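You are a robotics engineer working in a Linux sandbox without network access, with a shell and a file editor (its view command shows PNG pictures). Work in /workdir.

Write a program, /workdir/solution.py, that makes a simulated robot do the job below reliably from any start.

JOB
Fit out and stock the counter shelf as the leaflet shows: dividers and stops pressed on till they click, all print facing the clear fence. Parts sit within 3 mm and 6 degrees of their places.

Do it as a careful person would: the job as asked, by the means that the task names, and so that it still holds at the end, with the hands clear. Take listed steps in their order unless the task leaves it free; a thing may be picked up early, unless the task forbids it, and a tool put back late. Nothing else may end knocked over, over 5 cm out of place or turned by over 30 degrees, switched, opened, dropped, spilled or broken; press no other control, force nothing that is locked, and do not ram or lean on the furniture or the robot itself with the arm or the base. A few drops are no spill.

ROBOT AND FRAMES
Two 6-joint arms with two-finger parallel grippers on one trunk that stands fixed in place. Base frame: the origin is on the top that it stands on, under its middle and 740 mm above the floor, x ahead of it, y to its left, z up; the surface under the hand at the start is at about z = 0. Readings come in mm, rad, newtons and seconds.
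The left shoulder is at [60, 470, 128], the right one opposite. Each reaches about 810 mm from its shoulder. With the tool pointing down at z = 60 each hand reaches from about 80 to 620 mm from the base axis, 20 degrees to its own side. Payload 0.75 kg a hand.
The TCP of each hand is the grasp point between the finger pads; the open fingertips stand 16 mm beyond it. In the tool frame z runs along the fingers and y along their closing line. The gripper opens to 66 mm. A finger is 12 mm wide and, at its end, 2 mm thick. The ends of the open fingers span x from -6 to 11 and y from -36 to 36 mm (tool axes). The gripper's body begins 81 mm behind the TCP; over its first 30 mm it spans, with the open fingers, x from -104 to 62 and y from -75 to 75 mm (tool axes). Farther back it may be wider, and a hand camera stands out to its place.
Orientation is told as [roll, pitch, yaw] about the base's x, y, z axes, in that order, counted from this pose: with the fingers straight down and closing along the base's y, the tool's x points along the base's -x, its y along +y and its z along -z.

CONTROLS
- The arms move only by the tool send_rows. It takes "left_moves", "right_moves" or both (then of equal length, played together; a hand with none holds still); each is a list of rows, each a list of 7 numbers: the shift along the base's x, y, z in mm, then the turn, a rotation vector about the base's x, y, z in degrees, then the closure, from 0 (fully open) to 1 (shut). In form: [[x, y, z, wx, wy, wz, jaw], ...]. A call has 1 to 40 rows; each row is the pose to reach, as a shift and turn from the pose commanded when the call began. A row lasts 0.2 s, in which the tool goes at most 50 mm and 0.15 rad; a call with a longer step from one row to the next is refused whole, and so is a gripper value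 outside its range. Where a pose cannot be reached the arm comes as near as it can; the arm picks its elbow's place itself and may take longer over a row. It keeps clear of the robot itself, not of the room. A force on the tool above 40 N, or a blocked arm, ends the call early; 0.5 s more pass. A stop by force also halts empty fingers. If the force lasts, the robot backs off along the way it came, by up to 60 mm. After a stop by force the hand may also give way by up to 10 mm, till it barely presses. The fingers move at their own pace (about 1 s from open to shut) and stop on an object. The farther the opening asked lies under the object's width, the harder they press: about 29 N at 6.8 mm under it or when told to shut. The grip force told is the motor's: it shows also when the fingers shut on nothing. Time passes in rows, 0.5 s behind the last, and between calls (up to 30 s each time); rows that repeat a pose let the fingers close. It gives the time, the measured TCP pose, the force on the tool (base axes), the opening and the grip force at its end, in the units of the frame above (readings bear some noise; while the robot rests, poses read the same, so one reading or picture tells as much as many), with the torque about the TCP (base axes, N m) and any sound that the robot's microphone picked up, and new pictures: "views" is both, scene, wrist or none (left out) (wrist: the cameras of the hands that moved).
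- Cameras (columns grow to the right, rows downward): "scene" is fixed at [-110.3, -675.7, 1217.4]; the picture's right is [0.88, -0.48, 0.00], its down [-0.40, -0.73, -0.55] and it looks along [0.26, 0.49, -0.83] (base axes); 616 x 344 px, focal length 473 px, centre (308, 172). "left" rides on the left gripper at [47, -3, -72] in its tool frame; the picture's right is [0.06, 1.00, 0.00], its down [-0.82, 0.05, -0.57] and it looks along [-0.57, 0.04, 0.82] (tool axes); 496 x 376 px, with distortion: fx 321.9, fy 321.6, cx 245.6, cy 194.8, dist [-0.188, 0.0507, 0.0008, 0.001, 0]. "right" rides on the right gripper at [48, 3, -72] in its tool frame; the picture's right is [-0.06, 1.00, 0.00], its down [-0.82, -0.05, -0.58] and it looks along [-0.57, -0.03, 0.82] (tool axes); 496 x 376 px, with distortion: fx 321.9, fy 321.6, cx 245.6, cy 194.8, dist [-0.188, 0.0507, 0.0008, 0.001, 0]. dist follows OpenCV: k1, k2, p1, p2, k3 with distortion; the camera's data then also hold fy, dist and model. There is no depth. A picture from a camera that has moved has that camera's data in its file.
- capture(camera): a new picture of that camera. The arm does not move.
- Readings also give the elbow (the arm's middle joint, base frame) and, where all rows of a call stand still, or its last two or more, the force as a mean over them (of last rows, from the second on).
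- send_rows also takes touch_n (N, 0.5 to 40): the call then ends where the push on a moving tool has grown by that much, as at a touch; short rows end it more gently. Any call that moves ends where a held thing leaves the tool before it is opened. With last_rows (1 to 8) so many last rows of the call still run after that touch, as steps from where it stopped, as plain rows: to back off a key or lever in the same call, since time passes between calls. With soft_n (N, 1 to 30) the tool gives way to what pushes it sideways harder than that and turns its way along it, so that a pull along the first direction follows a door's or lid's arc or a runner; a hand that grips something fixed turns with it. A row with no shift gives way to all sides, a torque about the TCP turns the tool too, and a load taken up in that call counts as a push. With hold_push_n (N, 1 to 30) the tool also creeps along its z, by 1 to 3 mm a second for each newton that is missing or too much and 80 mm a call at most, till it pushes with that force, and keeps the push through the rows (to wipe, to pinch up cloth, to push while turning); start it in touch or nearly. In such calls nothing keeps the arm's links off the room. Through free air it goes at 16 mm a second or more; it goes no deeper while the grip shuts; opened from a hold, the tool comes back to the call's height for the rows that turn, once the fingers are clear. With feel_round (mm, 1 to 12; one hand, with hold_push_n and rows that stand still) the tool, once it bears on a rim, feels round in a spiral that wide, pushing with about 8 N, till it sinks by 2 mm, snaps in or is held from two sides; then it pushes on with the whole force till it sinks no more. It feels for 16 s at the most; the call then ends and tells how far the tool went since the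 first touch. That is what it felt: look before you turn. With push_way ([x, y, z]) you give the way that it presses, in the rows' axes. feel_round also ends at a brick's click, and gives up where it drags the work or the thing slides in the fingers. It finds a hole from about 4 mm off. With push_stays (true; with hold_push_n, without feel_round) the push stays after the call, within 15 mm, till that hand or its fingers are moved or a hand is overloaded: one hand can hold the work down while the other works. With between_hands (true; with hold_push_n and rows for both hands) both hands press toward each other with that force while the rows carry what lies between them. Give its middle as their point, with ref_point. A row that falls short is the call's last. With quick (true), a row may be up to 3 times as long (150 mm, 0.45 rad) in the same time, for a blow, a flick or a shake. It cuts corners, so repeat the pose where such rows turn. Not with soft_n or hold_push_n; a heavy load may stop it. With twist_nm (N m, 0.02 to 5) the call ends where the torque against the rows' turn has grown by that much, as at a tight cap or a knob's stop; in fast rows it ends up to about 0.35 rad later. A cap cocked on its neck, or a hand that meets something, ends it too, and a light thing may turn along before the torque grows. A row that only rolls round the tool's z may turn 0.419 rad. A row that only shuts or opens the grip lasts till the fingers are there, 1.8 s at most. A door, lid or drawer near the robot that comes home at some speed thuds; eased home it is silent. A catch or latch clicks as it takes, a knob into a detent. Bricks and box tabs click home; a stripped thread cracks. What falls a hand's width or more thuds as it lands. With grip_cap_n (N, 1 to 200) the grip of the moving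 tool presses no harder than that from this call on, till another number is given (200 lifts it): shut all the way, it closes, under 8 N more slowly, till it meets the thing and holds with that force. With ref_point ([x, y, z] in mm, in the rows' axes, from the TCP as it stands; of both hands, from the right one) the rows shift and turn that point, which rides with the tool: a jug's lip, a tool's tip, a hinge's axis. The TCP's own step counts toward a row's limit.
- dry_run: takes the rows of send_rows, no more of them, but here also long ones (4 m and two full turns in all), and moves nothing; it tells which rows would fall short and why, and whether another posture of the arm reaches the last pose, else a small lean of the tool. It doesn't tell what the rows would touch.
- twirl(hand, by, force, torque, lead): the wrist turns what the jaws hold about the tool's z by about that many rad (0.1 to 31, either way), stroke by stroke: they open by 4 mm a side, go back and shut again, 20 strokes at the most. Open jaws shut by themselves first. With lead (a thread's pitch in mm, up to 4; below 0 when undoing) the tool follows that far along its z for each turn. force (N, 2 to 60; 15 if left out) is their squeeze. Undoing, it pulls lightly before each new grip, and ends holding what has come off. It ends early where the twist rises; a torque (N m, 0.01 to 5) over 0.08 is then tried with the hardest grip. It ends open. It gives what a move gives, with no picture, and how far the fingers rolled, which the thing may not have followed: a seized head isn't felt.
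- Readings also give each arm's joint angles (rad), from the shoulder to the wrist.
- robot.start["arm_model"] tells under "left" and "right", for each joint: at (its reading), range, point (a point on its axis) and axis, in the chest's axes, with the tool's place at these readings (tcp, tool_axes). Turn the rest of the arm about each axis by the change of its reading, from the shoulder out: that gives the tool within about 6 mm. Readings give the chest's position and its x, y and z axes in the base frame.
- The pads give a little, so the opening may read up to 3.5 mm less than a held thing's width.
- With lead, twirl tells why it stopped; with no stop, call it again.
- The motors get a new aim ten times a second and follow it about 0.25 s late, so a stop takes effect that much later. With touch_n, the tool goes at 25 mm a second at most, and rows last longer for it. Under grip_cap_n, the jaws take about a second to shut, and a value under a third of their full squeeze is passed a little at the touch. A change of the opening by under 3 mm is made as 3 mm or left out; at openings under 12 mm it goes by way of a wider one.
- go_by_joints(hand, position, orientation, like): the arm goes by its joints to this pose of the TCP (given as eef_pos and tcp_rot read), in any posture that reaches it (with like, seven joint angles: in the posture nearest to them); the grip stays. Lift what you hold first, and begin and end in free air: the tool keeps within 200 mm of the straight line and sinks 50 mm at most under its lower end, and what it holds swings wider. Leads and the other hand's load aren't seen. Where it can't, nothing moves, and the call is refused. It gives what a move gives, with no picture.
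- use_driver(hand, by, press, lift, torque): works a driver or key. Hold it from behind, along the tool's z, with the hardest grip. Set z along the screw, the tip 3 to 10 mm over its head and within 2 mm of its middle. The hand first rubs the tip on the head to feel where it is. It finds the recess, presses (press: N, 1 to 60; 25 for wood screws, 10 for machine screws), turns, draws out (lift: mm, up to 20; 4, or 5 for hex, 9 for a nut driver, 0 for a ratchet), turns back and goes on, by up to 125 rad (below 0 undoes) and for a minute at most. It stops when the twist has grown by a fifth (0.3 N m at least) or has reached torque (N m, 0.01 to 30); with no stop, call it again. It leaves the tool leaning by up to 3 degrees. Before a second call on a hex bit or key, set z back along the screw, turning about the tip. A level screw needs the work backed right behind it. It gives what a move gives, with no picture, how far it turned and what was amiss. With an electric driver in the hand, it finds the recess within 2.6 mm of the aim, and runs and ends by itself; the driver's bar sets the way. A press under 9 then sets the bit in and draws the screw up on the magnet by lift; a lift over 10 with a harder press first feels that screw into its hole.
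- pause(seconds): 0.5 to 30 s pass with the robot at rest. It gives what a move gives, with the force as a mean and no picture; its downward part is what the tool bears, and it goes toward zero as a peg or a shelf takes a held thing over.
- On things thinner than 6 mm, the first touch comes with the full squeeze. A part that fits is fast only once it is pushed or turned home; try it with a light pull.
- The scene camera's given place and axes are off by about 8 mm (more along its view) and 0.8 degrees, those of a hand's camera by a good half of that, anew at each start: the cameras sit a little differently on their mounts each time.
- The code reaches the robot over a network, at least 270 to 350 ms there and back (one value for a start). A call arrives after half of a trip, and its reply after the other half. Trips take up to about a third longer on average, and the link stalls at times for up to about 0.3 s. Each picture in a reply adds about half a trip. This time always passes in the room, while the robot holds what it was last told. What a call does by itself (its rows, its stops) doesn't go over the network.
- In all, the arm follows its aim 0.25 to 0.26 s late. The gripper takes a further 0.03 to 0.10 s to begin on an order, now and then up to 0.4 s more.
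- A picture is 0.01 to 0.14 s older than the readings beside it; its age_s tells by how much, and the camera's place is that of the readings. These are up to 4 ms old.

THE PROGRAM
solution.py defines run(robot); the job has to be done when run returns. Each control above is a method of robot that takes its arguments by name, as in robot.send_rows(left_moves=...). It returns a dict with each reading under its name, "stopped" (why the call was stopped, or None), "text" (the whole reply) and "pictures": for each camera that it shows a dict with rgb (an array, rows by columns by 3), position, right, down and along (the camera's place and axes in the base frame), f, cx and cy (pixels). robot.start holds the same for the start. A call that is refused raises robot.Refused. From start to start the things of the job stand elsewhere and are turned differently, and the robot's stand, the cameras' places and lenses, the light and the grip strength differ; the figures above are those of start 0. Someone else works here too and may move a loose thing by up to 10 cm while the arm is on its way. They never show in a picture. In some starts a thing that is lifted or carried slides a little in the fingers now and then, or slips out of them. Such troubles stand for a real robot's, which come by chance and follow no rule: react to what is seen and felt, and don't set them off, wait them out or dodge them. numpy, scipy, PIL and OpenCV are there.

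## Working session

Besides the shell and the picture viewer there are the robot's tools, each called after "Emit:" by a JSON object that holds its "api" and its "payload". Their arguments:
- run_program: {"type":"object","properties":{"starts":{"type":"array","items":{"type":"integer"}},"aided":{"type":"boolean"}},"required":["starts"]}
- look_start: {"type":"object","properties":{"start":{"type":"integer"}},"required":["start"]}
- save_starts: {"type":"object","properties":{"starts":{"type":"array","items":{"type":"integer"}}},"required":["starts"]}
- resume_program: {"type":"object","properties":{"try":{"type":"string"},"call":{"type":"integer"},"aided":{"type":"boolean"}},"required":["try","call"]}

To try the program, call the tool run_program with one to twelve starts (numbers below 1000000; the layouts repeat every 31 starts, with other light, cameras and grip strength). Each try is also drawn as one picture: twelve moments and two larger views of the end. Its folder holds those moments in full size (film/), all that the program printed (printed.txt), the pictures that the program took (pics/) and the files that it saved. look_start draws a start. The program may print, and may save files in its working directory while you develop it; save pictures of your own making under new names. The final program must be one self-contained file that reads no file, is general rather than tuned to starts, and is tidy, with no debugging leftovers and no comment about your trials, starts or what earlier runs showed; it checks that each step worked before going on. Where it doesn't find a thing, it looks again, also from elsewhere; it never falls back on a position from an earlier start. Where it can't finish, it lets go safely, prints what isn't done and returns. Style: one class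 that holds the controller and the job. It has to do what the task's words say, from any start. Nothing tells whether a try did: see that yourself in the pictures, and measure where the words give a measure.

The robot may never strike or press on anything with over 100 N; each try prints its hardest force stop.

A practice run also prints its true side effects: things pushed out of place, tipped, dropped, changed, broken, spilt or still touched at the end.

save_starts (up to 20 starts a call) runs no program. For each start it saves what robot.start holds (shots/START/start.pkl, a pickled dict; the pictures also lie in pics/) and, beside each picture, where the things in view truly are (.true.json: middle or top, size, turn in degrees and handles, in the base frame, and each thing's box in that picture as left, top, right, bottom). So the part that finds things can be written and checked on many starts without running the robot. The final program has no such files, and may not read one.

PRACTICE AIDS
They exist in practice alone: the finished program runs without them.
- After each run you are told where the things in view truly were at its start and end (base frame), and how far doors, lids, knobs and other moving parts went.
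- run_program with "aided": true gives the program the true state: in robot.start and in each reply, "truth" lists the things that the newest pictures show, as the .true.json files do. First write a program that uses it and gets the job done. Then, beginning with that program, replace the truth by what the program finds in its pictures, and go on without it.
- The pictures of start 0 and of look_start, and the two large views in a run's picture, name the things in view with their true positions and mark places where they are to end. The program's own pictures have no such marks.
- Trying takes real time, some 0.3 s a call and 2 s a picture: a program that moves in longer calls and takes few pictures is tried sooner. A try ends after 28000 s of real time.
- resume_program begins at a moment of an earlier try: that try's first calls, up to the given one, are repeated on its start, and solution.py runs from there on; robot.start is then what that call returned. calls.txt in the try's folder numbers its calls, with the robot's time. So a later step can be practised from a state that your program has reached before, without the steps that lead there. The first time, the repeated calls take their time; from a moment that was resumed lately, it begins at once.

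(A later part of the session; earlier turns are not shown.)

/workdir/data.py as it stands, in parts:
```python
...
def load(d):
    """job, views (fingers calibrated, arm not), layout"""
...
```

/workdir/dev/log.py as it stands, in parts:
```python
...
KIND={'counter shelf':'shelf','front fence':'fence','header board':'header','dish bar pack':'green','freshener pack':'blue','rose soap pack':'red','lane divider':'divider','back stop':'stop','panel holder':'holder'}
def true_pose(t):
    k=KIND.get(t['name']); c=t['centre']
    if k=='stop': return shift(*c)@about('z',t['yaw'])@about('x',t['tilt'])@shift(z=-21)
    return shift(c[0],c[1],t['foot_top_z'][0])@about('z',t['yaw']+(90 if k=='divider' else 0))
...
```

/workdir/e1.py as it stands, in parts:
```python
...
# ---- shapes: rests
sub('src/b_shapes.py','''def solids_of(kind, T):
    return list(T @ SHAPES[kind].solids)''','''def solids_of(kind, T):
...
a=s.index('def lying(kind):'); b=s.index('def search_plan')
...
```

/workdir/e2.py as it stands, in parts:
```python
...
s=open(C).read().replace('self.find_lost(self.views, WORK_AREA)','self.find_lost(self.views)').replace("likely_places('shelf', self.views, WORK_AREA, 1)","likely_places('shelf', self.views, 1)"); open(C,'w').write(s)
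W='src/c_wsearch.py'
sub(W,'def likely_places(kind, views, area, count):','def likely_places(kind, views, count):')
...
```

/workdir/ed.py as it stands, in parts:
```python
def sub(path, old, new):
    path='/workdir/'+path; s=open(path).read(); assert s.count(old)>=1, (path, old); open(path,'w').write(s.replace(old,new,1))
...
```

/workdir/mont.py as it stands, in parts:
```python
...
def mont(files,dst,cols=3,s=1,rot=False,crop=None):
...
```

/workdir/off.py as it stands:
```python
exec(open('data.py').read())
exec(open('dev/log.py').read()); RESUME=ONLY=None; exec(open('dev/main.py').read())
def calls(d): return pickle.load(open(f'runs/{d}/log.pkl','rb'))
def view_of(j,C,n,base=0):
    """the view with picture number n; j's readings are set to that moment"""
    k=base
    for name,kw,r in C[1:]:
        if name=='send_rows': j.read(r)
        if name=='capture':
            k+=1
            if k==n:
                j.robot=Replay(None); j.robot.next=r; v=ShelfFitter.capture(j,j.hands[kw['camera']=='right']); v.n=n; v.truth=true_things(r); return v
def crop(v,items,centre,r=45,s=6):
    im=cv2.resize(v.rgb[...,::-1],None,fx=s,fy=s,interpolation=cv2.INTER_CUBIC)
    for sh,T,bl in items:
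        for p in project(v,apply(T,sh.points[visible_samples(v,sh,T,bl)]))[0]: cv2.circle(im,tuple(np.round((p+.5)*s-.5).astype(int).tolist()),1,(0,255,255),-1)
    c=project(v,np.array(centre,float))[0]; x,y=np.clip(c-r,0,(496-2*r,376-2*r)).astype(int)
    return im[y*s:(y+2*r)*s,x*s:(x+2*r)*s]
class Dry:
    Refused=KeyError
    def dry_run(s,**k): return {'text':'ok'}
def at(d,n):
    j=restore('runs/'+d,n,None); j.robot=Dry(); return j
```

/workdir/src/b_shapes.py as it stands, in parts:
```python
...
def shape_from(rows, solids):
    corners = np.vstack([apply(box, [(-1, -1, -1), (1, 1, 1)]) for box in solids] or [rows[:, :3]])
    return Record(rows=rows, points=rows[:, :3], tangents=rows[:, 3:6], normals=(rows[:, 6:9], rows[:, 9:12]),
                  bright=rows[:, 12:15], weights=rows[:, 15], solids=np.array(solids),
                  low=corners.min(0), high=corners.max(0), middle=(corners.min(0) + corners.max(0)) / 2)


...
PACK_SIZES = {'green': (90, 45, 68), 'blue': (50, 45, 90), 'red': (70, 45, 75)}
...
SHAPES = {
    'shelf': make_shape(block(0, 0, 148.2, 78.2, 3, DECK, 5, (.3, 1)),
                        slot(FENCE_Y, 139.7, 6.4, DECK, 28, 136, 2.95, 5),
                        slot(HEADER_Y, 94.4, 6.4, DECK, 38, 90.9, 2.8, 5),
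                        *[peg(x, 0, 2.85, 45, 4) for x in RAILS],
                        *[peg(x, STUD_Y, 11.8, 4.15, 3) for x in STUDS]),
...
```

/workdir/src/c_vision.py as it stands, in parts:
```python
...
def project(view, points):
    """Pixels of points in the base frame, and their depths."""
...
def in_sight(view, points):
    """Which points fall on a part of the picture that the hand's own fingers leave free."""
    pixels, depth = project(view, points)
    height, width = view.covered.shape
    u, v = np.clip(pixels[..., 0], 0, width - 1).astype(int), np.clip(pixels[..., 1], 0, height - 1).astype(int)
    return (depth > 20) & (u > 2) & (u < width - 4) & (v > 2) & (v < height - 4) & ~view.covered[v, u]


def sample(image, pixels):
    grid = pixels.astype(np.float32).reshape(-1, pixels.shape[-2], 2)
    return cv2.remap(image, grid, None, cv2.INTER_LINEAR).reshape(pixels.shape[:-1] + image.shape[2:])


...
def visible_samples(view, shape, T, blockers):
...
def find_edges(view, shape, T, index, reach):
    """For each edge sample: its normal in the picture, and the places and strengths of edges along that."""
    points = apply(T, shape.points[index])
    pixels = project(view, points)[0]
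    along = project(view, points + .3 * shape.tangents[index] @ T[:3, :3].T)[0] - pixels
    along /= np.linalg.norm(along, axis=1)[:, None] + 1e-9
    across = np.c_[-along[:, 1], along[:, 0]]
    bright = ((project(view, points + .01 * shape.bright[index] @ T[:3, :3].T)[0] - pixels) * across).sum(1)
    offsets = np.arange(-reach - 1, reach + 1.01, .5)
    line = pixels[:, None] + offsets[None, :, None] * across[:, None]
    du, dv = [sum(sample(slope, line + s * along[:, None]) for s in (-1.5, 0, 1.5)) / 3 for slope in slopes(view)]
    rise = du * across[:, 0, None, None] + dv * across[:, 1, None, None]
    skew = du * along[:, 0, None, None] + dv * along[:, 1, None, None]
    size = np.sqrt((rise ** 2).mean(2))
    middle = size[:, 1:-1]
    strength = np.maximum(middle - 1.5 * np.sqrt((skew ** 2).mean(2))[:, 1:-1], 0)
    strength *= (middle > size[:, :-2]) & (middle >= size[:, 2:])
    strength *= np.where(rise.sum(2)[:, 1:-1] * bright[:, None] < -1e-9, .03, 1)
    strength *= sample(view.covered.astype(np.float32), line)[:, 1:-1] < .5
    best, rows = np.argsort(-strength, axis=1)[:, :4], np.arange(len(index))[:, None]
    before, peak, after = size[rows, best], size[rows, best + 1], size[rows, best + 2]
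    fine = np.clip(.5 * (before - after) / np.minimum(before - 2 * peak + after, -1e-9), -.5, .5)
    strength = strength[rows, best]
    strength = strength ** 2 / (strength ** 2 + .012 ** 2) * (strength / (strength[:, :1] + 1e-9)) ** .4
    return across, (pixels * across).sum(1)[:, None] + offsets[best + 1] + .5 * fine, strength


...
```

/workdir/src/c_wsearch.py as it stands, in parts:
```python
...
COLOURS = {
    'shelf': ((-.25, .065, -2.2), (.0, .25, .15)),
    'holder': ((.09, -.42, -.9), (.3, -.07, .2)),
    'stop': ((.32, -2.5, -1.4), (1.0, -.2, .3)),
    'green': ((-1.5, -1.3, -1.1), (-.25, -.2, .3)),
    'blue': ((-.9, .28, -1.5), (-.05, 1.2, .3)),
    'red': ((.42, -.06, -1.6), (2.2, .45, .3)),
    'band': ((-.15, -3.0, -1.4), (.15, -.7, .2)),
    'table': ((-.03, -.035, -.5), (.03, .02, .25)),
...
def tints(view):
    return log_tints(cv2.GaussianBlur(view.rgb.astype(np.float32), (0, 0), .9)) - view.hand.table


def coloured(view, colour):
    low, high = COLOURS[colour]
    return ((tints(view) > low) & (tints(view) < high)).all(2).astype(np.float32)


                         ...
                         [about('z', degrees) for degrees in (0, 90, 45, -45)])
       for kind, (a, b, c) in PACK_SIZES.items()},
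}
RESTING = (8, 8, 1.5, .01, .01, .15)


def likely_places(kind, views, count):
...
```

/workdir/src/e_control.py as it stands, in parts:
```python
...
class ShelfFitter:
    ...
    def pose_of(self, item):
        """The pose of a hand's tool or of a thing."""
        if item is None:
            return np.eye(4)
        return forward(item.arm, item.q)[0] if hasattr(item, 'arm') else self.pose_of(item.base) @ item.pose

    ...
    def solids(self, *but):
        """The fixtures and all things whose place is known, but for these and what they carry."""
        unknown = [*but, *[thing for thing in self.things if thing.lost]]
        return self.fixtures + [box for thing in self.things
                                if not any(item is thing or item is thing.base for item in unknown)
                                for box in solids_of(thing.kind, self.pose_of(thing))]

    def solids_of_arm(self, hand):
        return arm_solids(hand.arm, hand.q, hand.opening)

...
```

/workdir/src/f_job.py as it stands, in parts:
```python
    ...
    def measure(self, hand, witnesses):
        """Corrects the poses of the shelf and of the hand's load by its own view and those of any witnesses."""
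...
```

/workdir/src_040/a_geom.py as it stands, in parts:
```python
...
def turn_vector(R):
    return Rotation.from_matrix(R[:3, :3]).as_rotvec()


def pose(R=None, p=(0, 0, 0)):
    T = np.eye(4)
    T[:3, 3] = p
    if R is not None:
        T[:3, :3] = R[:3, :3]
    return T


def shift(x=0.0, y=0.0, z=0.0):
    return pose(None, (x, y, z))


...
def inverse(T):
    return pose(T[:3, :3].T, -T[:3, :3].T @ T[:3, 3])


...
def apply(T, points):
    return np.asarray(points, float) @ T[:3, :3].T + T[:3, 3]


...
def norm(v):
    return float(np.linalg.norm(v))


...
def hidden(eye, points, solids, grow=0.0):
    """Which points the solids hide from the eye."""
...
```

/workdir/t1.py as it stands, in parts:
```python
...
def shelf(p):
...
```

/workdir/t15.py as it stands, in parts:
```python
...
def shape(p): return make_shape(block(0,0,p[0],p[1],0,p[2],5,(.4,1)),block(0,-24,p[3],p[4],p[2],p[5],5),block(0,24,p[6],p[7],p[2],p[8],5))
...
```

View /workdir/v/a.png

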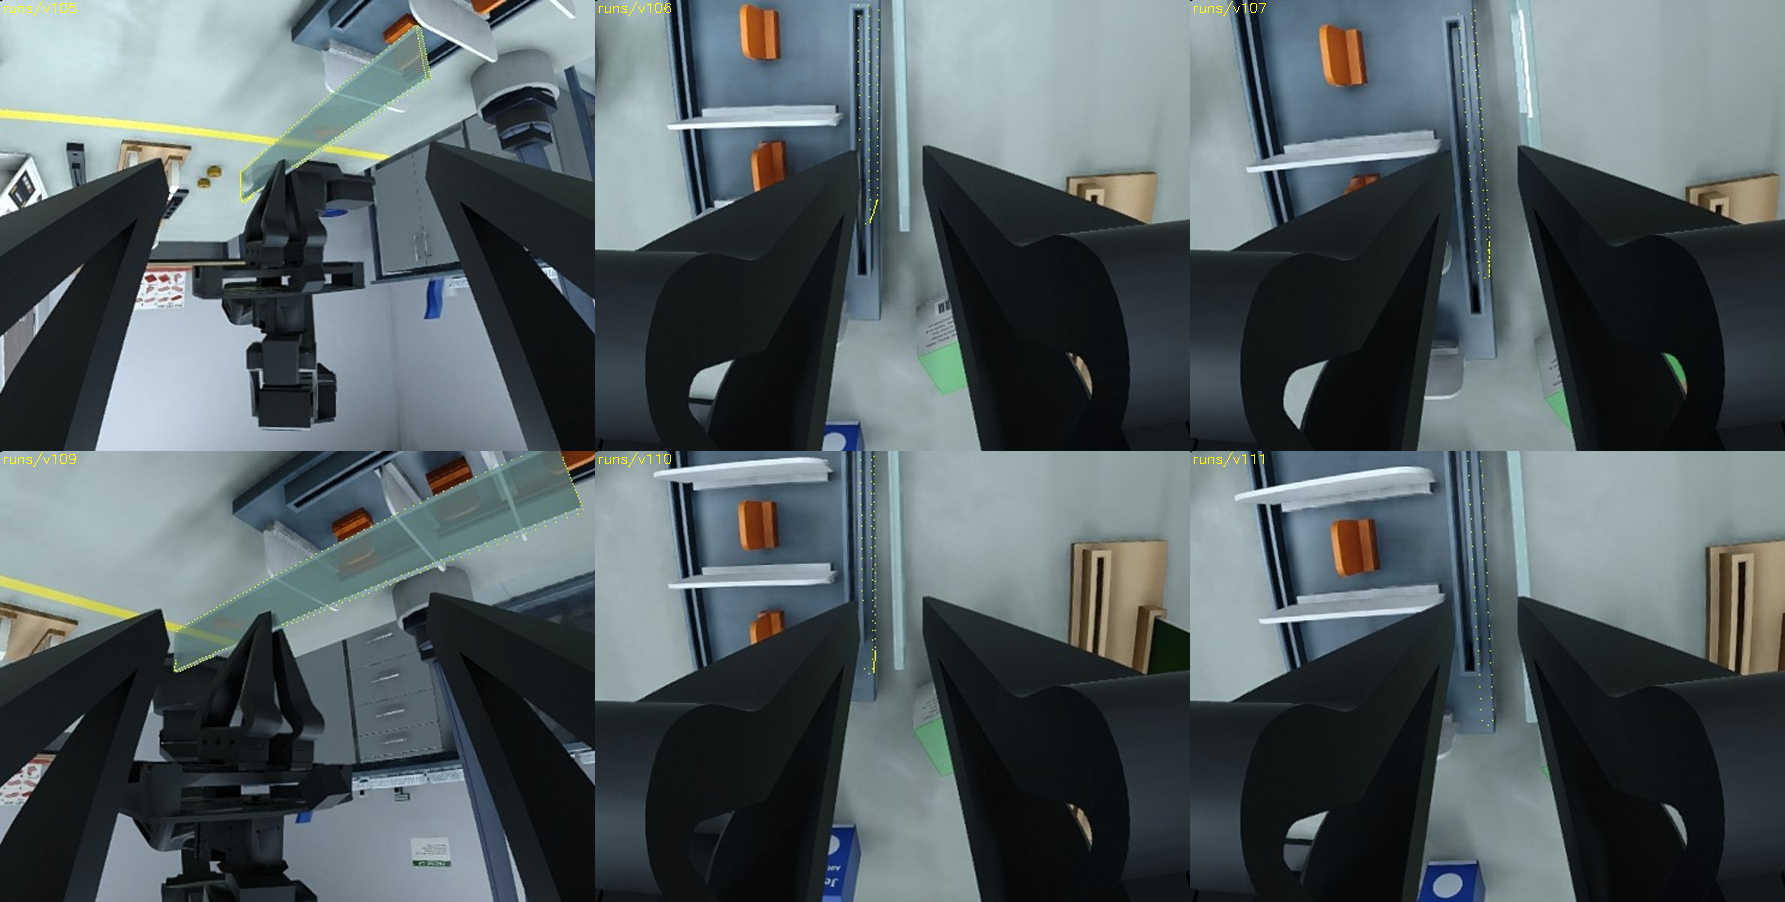

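```bash
cd /workdir && cat > s1.py <<'EOF'
from off import *
M=pickle.load(open('meas_fence.pkl','rb'))
np.set_printoptions(precision=2,suppress=True)
seen=set(); ims=[]; A=[];B=[]
for d,kind,j,O,W in M:
    if d in seen or d=='048_start98': continue
    seen.add(d)
    h=O.hand; j.capture=lambda hand:O; th=h.held; W.others=j.solids_of_arm(h); j.measure(h,[W]); T=j.pose_of(th); bl=j.solids(th)
    out=[]
    for v,pts in ((W,[(x,np.sign(apply(inverse(T),W.pose[:3,3])[1])*2,z) for x in range(-130,131,4) for z in (6,14,22,28)]),(O,[(x,0,34) for x in range(-130,131,2)])):
        P=apply(T,pts); ok=in_sight(v,P)&~hidden(v.pose[:3,3],P,bl+v.others,3)
        t=sample(tints(v),project(v,P)[0])[ok]
        (A if v is W else B).append(t)
        out.append(np.percentile(t,[10,50,90],axis=0).T.ravel())
    print(d[5:],*out)
for X in (A,B): print(np.percentile(np.vstack(X),[2,5,25,50,75,95,98],axis=0).T)
EOF
python3 s1.py | cut -c1-170
```

```text
tart21 [-0.16 -0.15 -0.14 -0.01 -0.01  0.   -0.21 -0.19 -0.17] [-0.09 -0.08  0.09  0.01  0.02  0.03  0.01  0.06  0.57]
tart22 [-0.17 -0.16 -0.15 -0.02 -0.02 -0.01 -0.31 -0.27 -0.22] [-0.05 -0.02 -0.01  0.02  0.03  0.03  0.04  0.14  0.16]
tart23 [-0.17 -0.16 -0.14 -0.02 -0.01 -0.01 -0.29 -0.23 -0.17] [-0.09 -0.09 -0.08  0.02  0.02  0.02  0.02  0.1   0.18]
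tart24 [-0.19 -0.18 -0.15 -0.01 -0.01  0.   -0.37 -0.34 -0.28] [-0.09 -0.08 -0.08  0.02  0.02  0.02 -0.01 -0.    0.  ]
tart25 [-0.18 -0.16 -0.13 -0.02 -0.01  0.   -0.3  -0.18 -0.12] [-0.09 -0.08 -0.08  0.01  0.02  0.02  0.05  0.07  0.08]
tart26 [-0.16 -0.15 -0.1  -0.03 -0.01 -0.   -0.32 -0.24 -0.18] [-0.09 -0.09 -0.07  0.02  0.02  0.03  0.02  0.08  0.14]
tart27 [-0.16 -0.16 -0.12 -0.02 -0.01  0.03 -0.33 -0.24 -0.18] [-0.08 -0.08 -0.07  0.02  0.02  0.02  0.    0.07  0.11]
tart28 [-0.17 -0.16 -0.13 -0.02 -0.01 -0.   -0.42 -0.35 -0.3 ] [-0.11 -0.08 -0.06  0.02  0.03  0.03 -0.2  -0.17 -0.1 ]
tart51 [-0.16 -0.14 -0.11 -0.02 -0.    0.01 -0.28 -0.21 -0.17] [-0.09 -0.09 -0.09  0.02  0.02  0.02 -0.    0.02  0.03]
tart82 [-0.15 -0.14 -0.12 -0.02 -0.    0.01 -0.19 -0.14 -0.11] [-0.09 -0.09 -0.08  0.01  0.01  0.02  0.06  0.11  0.12]
tart90 [-0.14 -0.14 -0.12 -0.01 -0.    0.   -0.25 -0.21 -0.18] [-0.09 -0.09 -0.08  0.02  0.02  0.03 -0.07 -0.06 -0.05]
tart93 [-0.18 -0.17 -0.15 -0.03 -0.03 -0.01 -0.46 -0.4  -0.36] [-0.09 -0.09 -0.08  0.02  0.02  0.03  0.01  0.05  0.07]
tart94 [-0.18 -0.16 -0.1  -0.01  0.    0.16 -1.22 -0.56 -0.4 ] [-0.1  -0.09 -0.08  0.01  0.01  0.02  0.04  0.12  0.16]
tart95 [-0.15 -0.14 -0.07 -0.    0.01  0.02 -0.36 -0.33 -0.25] [-0.1  -0.09 -0.09  0.01  0.02  0.02  0.01  0.06  0.11]
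tart96 [-0.17 -0.15 -0.06 -0.02 -0.01  0.01 -0.46 -0.4  -0.29] [-0.1  -0.09 -0.08  0.01  0.02  0.02  0.09  0.14  0.18]
tart97 [-0.17 -0.17 -0.15 -0.02 -0.01 -0.01 -0.33 -0.3  -0.28] [-0.08 -0.08 -0.07  0.02  0.02  0.03  0.03  0.07  0.09]
tart100 [-0.15 -0.15 -0.12 -0.03 -0.02 -0.01 -0.27 -0.24 -0.21] [-0.09 -0.08 -0.08  0.02  0.02  0.03  0.06  0.1   0.13]
tart101 [-0.17 -0.16 -0.14 -0.04 -0.02 -0.01 -0.4  -0.27 -0.25] [-0.09 -0.09 -0.08  0.01  0.02  0.03 -0.05 -0.03 -0.  ]
tart102 [-0.22 -0.19 -0.16 -0.01 -0.    0.   -0.49 -0.45 -0.39] [-0.1  -0.1  -0.09  0.01  0.01  0.02 -0.1  -0.03  0.02]
tart103 [-0.15 -0.14 -0.09 -0.03 -0.01  0.   -0.32 -0.28 -0.21] [-0.09 -0.09 -0.08  0.01  0.02  0.02  0.    0.06  0.1 ]
tart104 [-0.18 -0.17 -0.15 -0.01 -0.    0.01 -0.37 -0.3  -0.18] [-0.09 -0.08  0.08 -0.02  0.01  0.02  0.1   0.11  0.47]
tart105 [-0.15 -0.14 -0.09 -0.01  0.    0.01 -0.38 -0.35 -0.27] [-0.09 -0.09 -0.08  0.02  0.02  0.02 -0.09 -0.08 -0.08]
tart106 [-0.14 -0.14 -0.12 -0.01 -0.    0.   -0.2  -0.13 -0.11] [-0.09 -0.08 -0.07  0.02  0.02  0.03  0.08  0.11  0.15]
tart108 [-0.14 -0.12 -0.1  -0.02 -0.01  0.   -0.12 -0.07 -0.03] [-0.09 -0.08 -0.04  0.01  0.02  0.02  0.08  0.09  0.2 ]
tart99 [-0.19 -0.18 -0.15 -0.02 -0.01  0.   -0.36 -0.28 -0.22] [-0.1  -0.09 -0.09  0.01  0.02  0.02 -0.01  0.03  0.05]
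tart103 [-0.16 -0.13 -0.09 -0.03 -0.01  0.   -0.32 -0.28 -0.21] [-0.09 -0.09 -0.08  0.02  0.02  0.02  0.    0.07  0.08]
tart105 [-0.14 -0.13 -0.1  -0.01 -0.    0.01 -0.45 -0.41 -0.28] [-0.09 -0.09 -0.08  0.02  0.02  0.02  0.05  0.06  0.07]
tart107 [-0.15 -0.14 -0.1  -0.01  0.    0.01 -0.4  -0.35 -0.29] [-0.1  -0.09 -0.08  0.02  0.02  0.02  0.05  0.06  0.07]
tart109 [-0.16 -0.15 -0.12 -0.01 -0.    0.   -0.34 -0.29 -0.25] [-0.09 -0.08 -0.08  0.01  0.02  0.02 -0.04 -0.02  0.01]
tart110 [-0.19 -0.18 -0.15 -0.02 -0.01  0.   -0.52 -0.43 -0.37] [-0.1  -0.09 -0.08  0.02  0.02  0.03  0.08  0.11  0.13]
tart111 [-0.17 -0.16 -0.14 -0.02 -0.01 -0.01 -0.31 -0.28 -0.23] [-0.09 -0.09 -0.08  0.01  0.02  0.02  0.04  0.11  0.17]
tart112 [-0.16 -0.15 -0.14 -0.01  0.    0.02 -0.26 -0.2  -0.17] [-0.1  -0.1  -0.09  0.02  0.02  0.02 -0.03  0.    0.02]
tart113 [-0.16 -0.15 -0.13 -0.01 -0.    0.01 -0.17 -0.12 -0.1 ] [-0.09 -0.09 -0.09  0.01  0.02  0.02 -0.01  0.06  0.12]
tart114 [-0.16 -0.15 -0.13 -0.01 -0.01 -0.   -0.29 -0.26 -0.23] [-0.1  -0.09 -0.08  0.02  0.02  0.03  0.1   0.13  0.19]
tart115 [-0.17 -0.16 -0.13 -0.02 -0.01  0.01 -0.3  -0.26 -0.19] [-0.09 -0.09 -0.08  0.01  0.02  0.02 -0.    0.07  0.15]
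[[-0.19 -0.18 -0.16 -0.15 -0.14 -0.1  -0.08]
 [-0.03 -0.03 -0.01 -0.01 -0.    0.01  0.03]
 [-0.57 -0.47 -0.35 -0.28 -0.21 -0.12 -0.08]]
[[-0.1  -0.1  -0.09 -0.09 -0.08 -0.02  0.01]
 [ 0.01  0.01  0.02  0.02  0.02  0.03  0.03]
 [-0.19 -0.17  0.01  0.07  0.11  0.17  0.25]]
```

```bash
cd /workdir && cat > s2.py <<'EOF'
from off import *
COLOURS['fence']=((-.26,-.08,-.8),(-.05,.05,.45))
ims=[]
for d,st,ns in (('048_start115',460,(105,106,107)),('048_start116',479,(115,116,117)),('048_start98',414,(101,144,146,153,154,158))):
    C=calls(d); j=at(d,st)
    for n in ns:
        v=view_of(j,C,n); m=coloured(v,'fence'); im=v.rgb[...,::-1].copy(); im[m>0]=(im[m>0]*.4+np.array([150,0,150])).astype(np.uint8); ims.append(im)
mont(ims,'v/a.png',4,.95)
EOF
python3 s2.py
```

```text
(no output)
```

View /workdir/v/a.png

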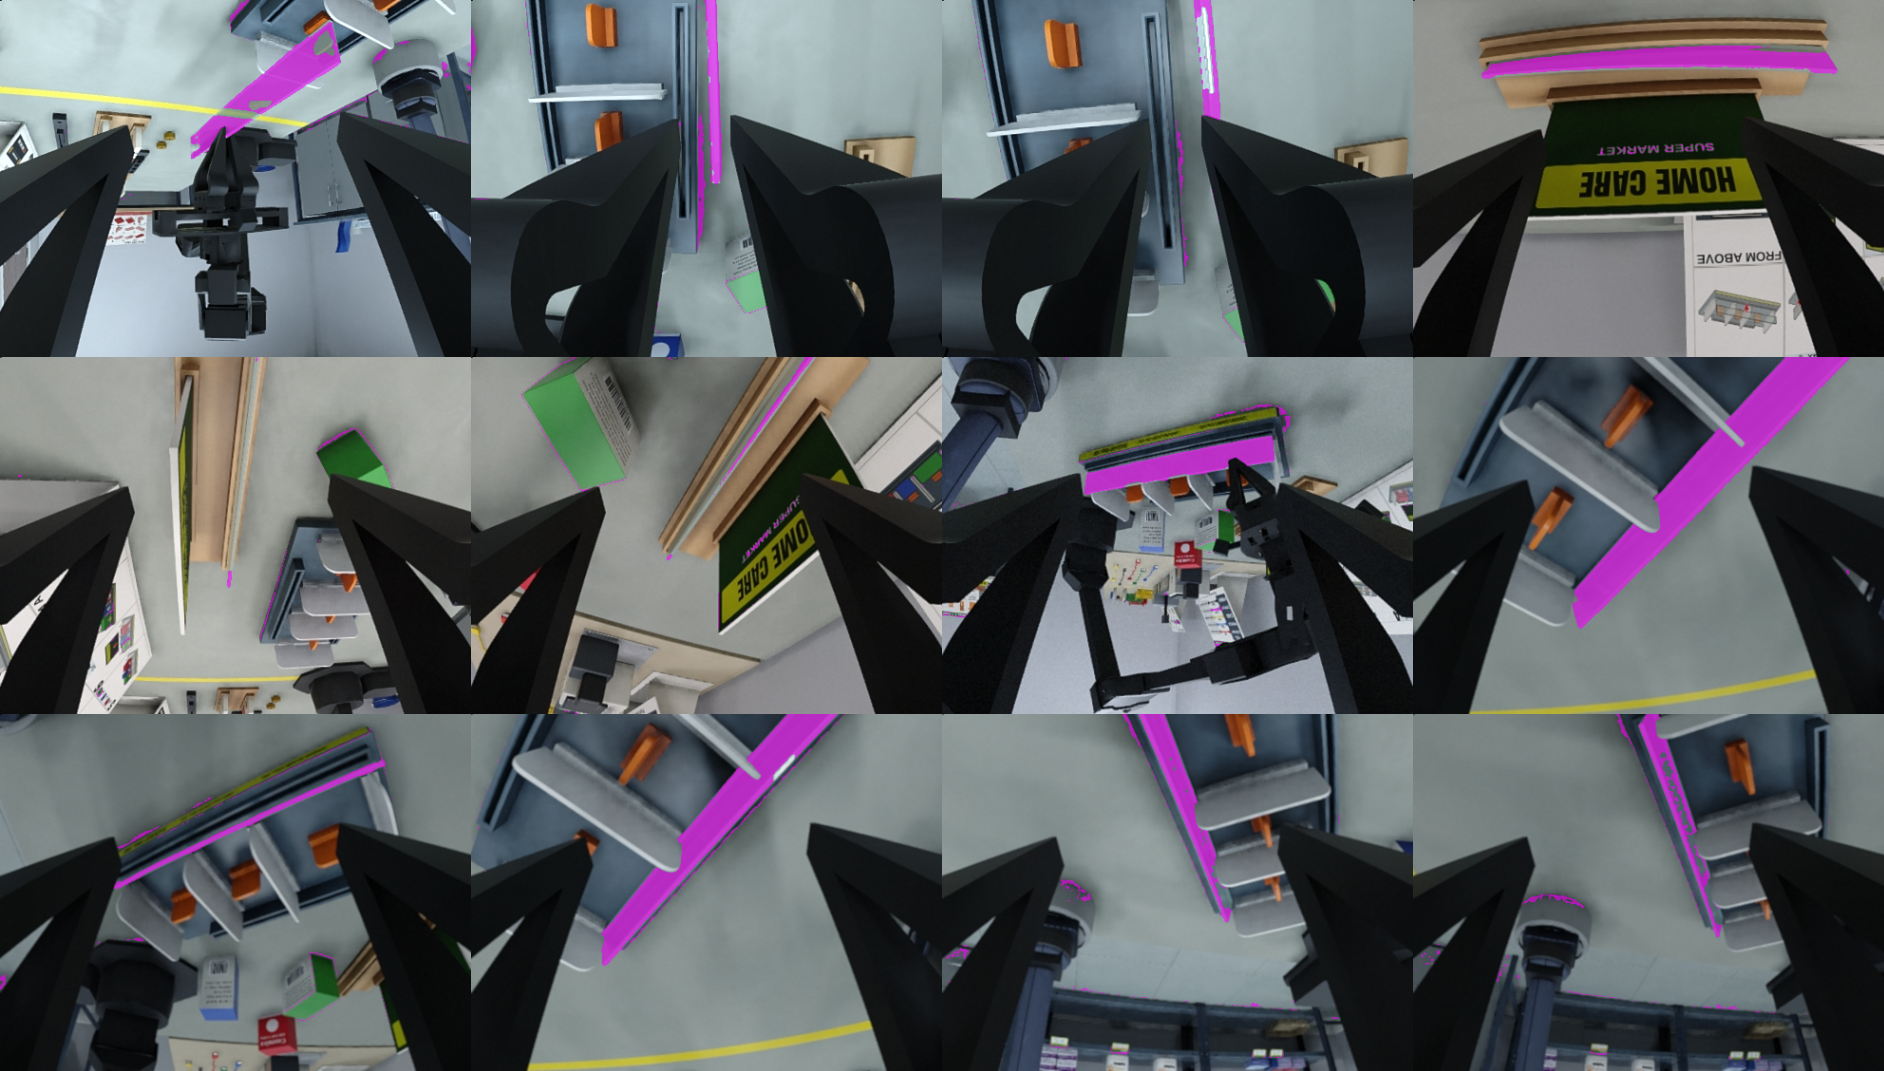

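```bash
cd /workdir && cp -r src src_048 && cat ed.py && sed -n 68,92p src/a_geom.py && python3 - <<'EOF'
from ed import *
sub('src/b_shapes.py',"""bright=rows[:, 12:15], weights=rows[:, 15], solids=np.array(solids),
""","""bright=rows[:, 12:15], weights=rows[:, 15], solids=np.array(solids), colour=None,
""")
sub('src/b_shapes.py',"""for kind, (a, b, c) in PACK_SIZES.items()},
}
""","""for kind, (a, b, c) in PACK_SIZES.items()},
}
# Other things' edges show through the clear fence and beside it, so its own are told by its colour.
SHAPES['fence'].colour = 'fence'
""")
sub('src/c_wsearch.py',"""    'band': (""","""    'fence': ((-.3, -.09, -1.0), (-.045, .05, .45)),
    'band': (""")
sub('src/c_wsearch.py',"""def coloured(view, colour):
    low, high = COLOURS[colour]
    return ((tints(view) > low) & (tints(view) < high)).all(2).astype(np.float32)
""","""def coloured(view, colour, pixels=None):
    \"\"\"One where the picture, or each of these pixels of it, has the colour, else zero.\"\"\"
    (low, high), found = COLOURS[colour], tints(view) if pixels is None else sample(tints(view), pixels)
    return ((found > low) & (found < high)).all(-1).astype(np.float32)
""")
sub('src/c_vision.py',"""    bright = ((project(view, points + .01 * shape.bright[index] @ T[:3, :3].T)[0] - pixels) * across).sum(1)
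""","""    bright, outward = [((project(view, points + .01 * way[index] @ T[:3, :3].T)[0] - pixels) * across).sum(1)
                       for way in (shape.bright, sum(shape.normals))]
""")
sub('src/c_vision.py',"""    best, rows = np.argsort(""","""    if shape.colour:
        near, far, outside = [coloured(view, shape.colour, line[:, 1:-1] + (across.T * np.sign(outward)).T[:, None] * step)
                              for step in (-1.5, -3, 3)]
        strength *= np.where(near + far > 0, 1 - .7 * outside, .02)
    best, rows = np.argsort(""")
EOF
cat > q6.py <<'EOF'
import sys,copy
from off import *
np.set_printoptions(precision=1,suppress=True,formatter={'float':lambda x:f'{x:5.1f}'})
KINDQ=sys.argv[1]; OFF=float(sys.argv[2]); LOUD=len(sys.argv)<4
if len(sys.argv)>3: exec(sys.argv[3])
M=pickle.load(open(f'meas_{KINDQ}.pkl','rb')); E=[]
def true_rel(v,kind,near):
    S=[t for t in v.truth if t['name']=='counter shelf']; P=[t for t in v.truth if KIND.get(t['name'])==kind]
    if not S or not P: return None
    return min((apply(inverse(true_pose(S[0])),t['centre']) for t in P),key=lambda c:norm(c-near))
for n,(d,kind,j,O,W) in enumerate(M):
    h=O.hand; j.capture=lambda hand:O; th=h.held; mid=SHAPES[kind].middle
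    W.others=j.solids_of_arm(h)
    def est(): return apply(inverse(j.shelf.pose)@j.pose_of(th),mid)
    th.pose=th.pose@shift(OFF*(1-2*(n%2)))
    e0=est(); t=true_rel(O,kind,e0)
    if t is None: continue
    try: j.measure(h,[W])
    except RuntimeError as e: print(d,W.n,e); continue
    e1=est(); rel=inverse(j.shelf.pose)@j.pose_of(th)
    if d!='048_start98': E.append(e1-t)
    if LOUD and (d=='048_start98' or np.abs(e1-t).max()>2): print(d,W.n,'before',e0-t,'after',e1-t,'rot',np.degrees(turn_vector(rel)),'z',int(e1[2]))
E=np.array(E); print('median',np.median(E,0),'rms',np.sqrt((E**2).mean(0)).round(2).tolist(),'big',(np.abs(E[:,:2]).max(1)>2.5).sum(),len(E))
EOF
(python3 q6.py fence 0 > o0.txt; python3 q6.py fence 0 "SHAPES['fence'].colour=None" >> o0.txt) & (python3 q6.py fence 7 > o1.txt;  python3 q6.py fence 7 "SHAPES['fence'].colour=None" >> o1.txt); wait; cat o0.txt o1.txt
```

```text
def sub(path, old, new):
    path='/workdir/'+path; s=open(path).read(); assert s.count(old)>=1, (path, old); open(path,'w').write(s.replace(old,new,1))
def between(path, a, b, new):
    path='/workdir/'+path; s=open(path).read(); i=s.index(a); k=s.index(b,i) if b else len(s); open(path,'w').write(s[:i]+new+s[k:])
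def moved(T, d):
    return pose(turn(d[3:]) @ T[:3, :3], T[:3, 3] + d[:3])


def heading(T):
    return np.degrees(np.arctan2(T[1, 0], T[0, 0]))


def levelled(T):
    return on_table(*T[:2, 3], heading(T))


def norm(v):
    return float(np.linalg.norm(v))


def unit(v):
    return v / norm(v)


def require(condition, trouble):
    if not condition:
        raise RuntimeError(trouble)


048_start112 98 before [ -1.1  -0.7   0.4] after [  0.0   0.0  -2.0] rot [  2.7   0.3  -0.9] z 48
048_start98 97 before [ -1.7   0.3   1.4] after [ -2.5   0.3   0.9] rot [ -0.3   1.9 179.5] z 53
048_start98 99 before [ -2.7   0.5  -3.0] after [ -0.5   0.4   0.4] rot [ -3.5  -1.8 179.9] z 40
048_start98 101 before [ -0.1   1.3   0.1] after [ -0.2   0.5  -0.6] rot [  0.1   4.4 179.5] z 50
048_start98 103 before [ -7.4   0.4  -5.6] after [ -0.6   0.9   0.2] rot [  3.6   2.3 -179.9] z 40
048_start98 105 before [-11.6   1.2  -1.2] after [  0.1   0.4   0.0] rot [ -0.8   1.8 179.4] z 53
048_start98 107 before [-12.7  -0.1  -2.7] after [  0.4   0.6   0.6] rot [  3.7   0.8 -179.9] z 40
048_start98 109 before [-13.7  -1.1   1.0] after [ -0.4  -0.3   0.9] rot [ -1.9  -2.1 179.5] z 44
048_start98 111 before [-17.0  -3.7   2.8] after [-17.8  -4.0   2.1] rot [  0.9   2.4 179.8] z 51
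048_start98 113 before [-19.3  -3.6  -2.7] after [ -0.7  -0.4   1.1] rot [  4.0  -1.1 -178.6] z 54
048_start98 117 before [-20.9  -5.9 -11.8] after [ -1.0  -1.0   0.9] rot [ 13.7   0.3 -177.1] z 66
048_start98 119 before [-20.5  -2.6  -0.9] after [ -0.4  -0.5   1.1] rot [  2.8  -1.8 -179.1] z 52
048_start98 121 before [-30.5  -3.8   2.7] after [-21.9  -4.7   2.1] rot [ -0.6   2.5 180.0] z 50
048_start98 123 before [-33.6  -4.0  -1.5] after [-20.2  -4.8   2.7] rot [ -2.6  -0.8 179.6] z 47
048_start98 125 before [-37.8  -4.8   2.5] after [-35.8  -2.5   1.2] rot [  0.4  -1.4 -179.5] z 47
048_start98 127 before [-41.8  -4.5   4.7] after [-31.2  -2.6   2.5] rot [ -1.0   0.5 -179.4] z 51
048_start98 129 before [-45.0  -3.5  -0.8] after [-39.7  -1.6   0.2] rot [  3.9  -2.3 -179.6] z 51
048_start98 137 before [  2.3  -2.9  -0.8] after [  2.3  -1.4  -1.4] rot [  0.4  -1.0   2.9] z 48
048_start98 139 before [  4.7  -4.0  -0.9] after [  0.2  -5.1  -1.5] rot [ -0.5   2.0   0.7] z 38
median [  0.2  -0.1  -0.1] rms [0.72, 0.65, 0.61] big 0 80
median [  0.2  -0.2  -0.1] rms [0.87, 0.73, 0.64] big 2 80
044_start21 107 before [ -7.7   0.4   0.9] after [ -7.0   0.3  -0.5] rot [  1.1  -2.6 179.8] z 52
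044_start21 109 before [  6.0  -0.9  -1.3] after [  8.3   0.5  -1.6] rot [ -0.0  -4.4 179.1] z 49
044_start21 111 before [ -7.6   0.4  -0.9] after [ -7.5   0.2  -1.4] rot [ -0.0  -1.8 179.7] z 33
044_start23 98 before [  6.9  -0.5  -1.0] after [  6.4  -0.2  -0.2] rot [ -0.7   0.3  -0.1] z 35
046_start82 104 before [  8.2   0.6   0.5] after [  3.2  -0.0  -0.1] rot [  1.5   0.4   0.1] z 54
046_start93 105 before [ -7.2  -1.3   0.1] after [ -8.1  -0.2   0.5] rot [ -0.1   0.3  -0.1] z 35
046_start94 129 before [ -6.3   0.0   0.4] after [ -6.3  -0.4   0.4] rot [  0.9   0.3 180.0] z 54
048_start109 109 before [  7.6  -0.4   0.0] after [  7.7  -0.2  -0.8] rot [ -0.3  -0.6 179.8] z 34
048_start112 98 before [  5.9  -0.7   0.4] after [  0.0   0.0  -2.0] rot [  2.8   0.3  -0.9] z 48
048_start98 97 before [ -8.7   0.3   1.4] after [ -2.5   0.3   0.9] rot [ -0.3   2.0 179.5] z 53
048_start98 99 before [  4.3   0.5  -3.0] after [ -0.5   0.4   0.4] rot [ -3.5  -1.8 179.9] z 40
048_start98 101 before [ -7.1   1.3   0.1] after [ -0.1   0.3  -0.5] rot [ -0.1   4.5 179.3] z 50
048_start98 103 before [ -0.4   0.4  -5.7] after [ -0.6   0.9   0.2] rot [  3.6   2.3 -179.9] z 40
048_start98 105 before [-18.6   1.2  -1.2] after [  0.1   0.4   0.0] rot [ -0.8   1.8 179.4] z 53
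048_start98 107 before [ -5.7  -0.1  -2.7] after [  0.4   0.6   0.6] rot [  3.7   0.7 -179.9] z 40
048_start98 109 before [-20.7  -1.1   0.9] after [ -0.4  -0.3   0.9] rot [ -1.9  -2.3 179.5] z 44
048_start98 111 before [-10.0  -3.7   2.8] after [ -0.5   0.4  -0.6] rot [ -2.7  -4.0 -177.9] z 48
048_start98 113 before [-26.3  -3.6  -2.6] after [ -0.7  -0.5   1.2] rot [  4.1  -1.0 -178.7] z 54
048_start98 117 before [-13.9  -5.9 -11.8] after [ -1.1  -2.6   1.6] rot [ 14.3   1.3 -177.8] z 67
048_start98 119 before [-27.5  -2.6  -0.9] after [ -0.4  -0.5   1.1] rot [  2.8  -1.7 -179.1] z 52
048_start98 121 before [-23.5  -3.7   2.7] after [-21.6  -4.6   2.0] rot [  0.6  -2.8 -180.0] z 50
048_start98 123 before [-40.6  -4.0  -1.4] after [-37.0  -3.1   1.3] rot [  1.6   0.0 -179.5] z 46
048_start98 125 before [-30.8  -4.8   2.6] after [ -0.2   0.7  -0.1] rot [ -0.5  -0.7 -178.1] z 45
048_start98 127 before [-48.8  -4.5   4.7] after [-14.0  -1.8   2.2] rot [  0.1   0.8 179.9] z 51
048_start98 129 before [-38.0  -3.4  -0.8] after [ -0.3   1.1   0.3] rot [  2.7  -2.4 -178.4] z 51
048_start98 137 before [  9.3  -2.8  -0.8] after [  9.5  -1.0  -1.3] rot [  0.3  -1.0   2.9] z 48
048_start98 139 before [ -2.3  -4.0  -0.9] after [  0.2  -5.1  -1.5] rot [ -0.5   2.0   0.7] z 38
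median [  0.1  -0.2  -0.1] rms [2.3, 0.65, 0.62] big 8 80
median [  0.2  -0.2  -0.2] rms [2.76, 0.71, 0.74] big 12 80
```

```bash
cd /workdir && cat > s3.py <<'EOF'
from off import *
M=pickle.load(open(f'meas_fence.pkl','rb')); ims=[]
want={('044_start21',107):-7,('044_start23',98):7,('046_start93',105):-7,('046_start94',129):-7,('048_start109',109):7,('046_start82',104):7,('048_start98',97):0,('048_start98',137):7}
for d,kind,j,O,W in M:
    if (d,W.n) in want:
        h=O.hand; j.capture=lambda hand:O; th=h.held; W.others=j.solids_of_arm(h); n=[k for k,m in enumerate(M) if m[4] is W][0]; th.pose=th.pose@shift(abs(want[d,W.n])*(1-2*(n%2))); j.measure(h,[W])
        T=j.pose_of(th); im=W.rgb[...,::-1].copy()
        im[W.covered]//=2
        sh=SHAPES['fence']
        for p in project(W,apply(T,sh.points[visible_samples(W,sh,T,j.solids(th))]))[0]: cv2.circle(im,tuple(np.round(p).astype(int).tolist()),0,(0,255,255),-1)
        cv2.putText(im,f'{d} {W.n}',(2,12),0,.45,(0,0,255),1)
        ims.append(im[:260])
mont(ims,'v/a.png',3,1.3)
EOF
python3 s3.py
```

```text
(no output)
```

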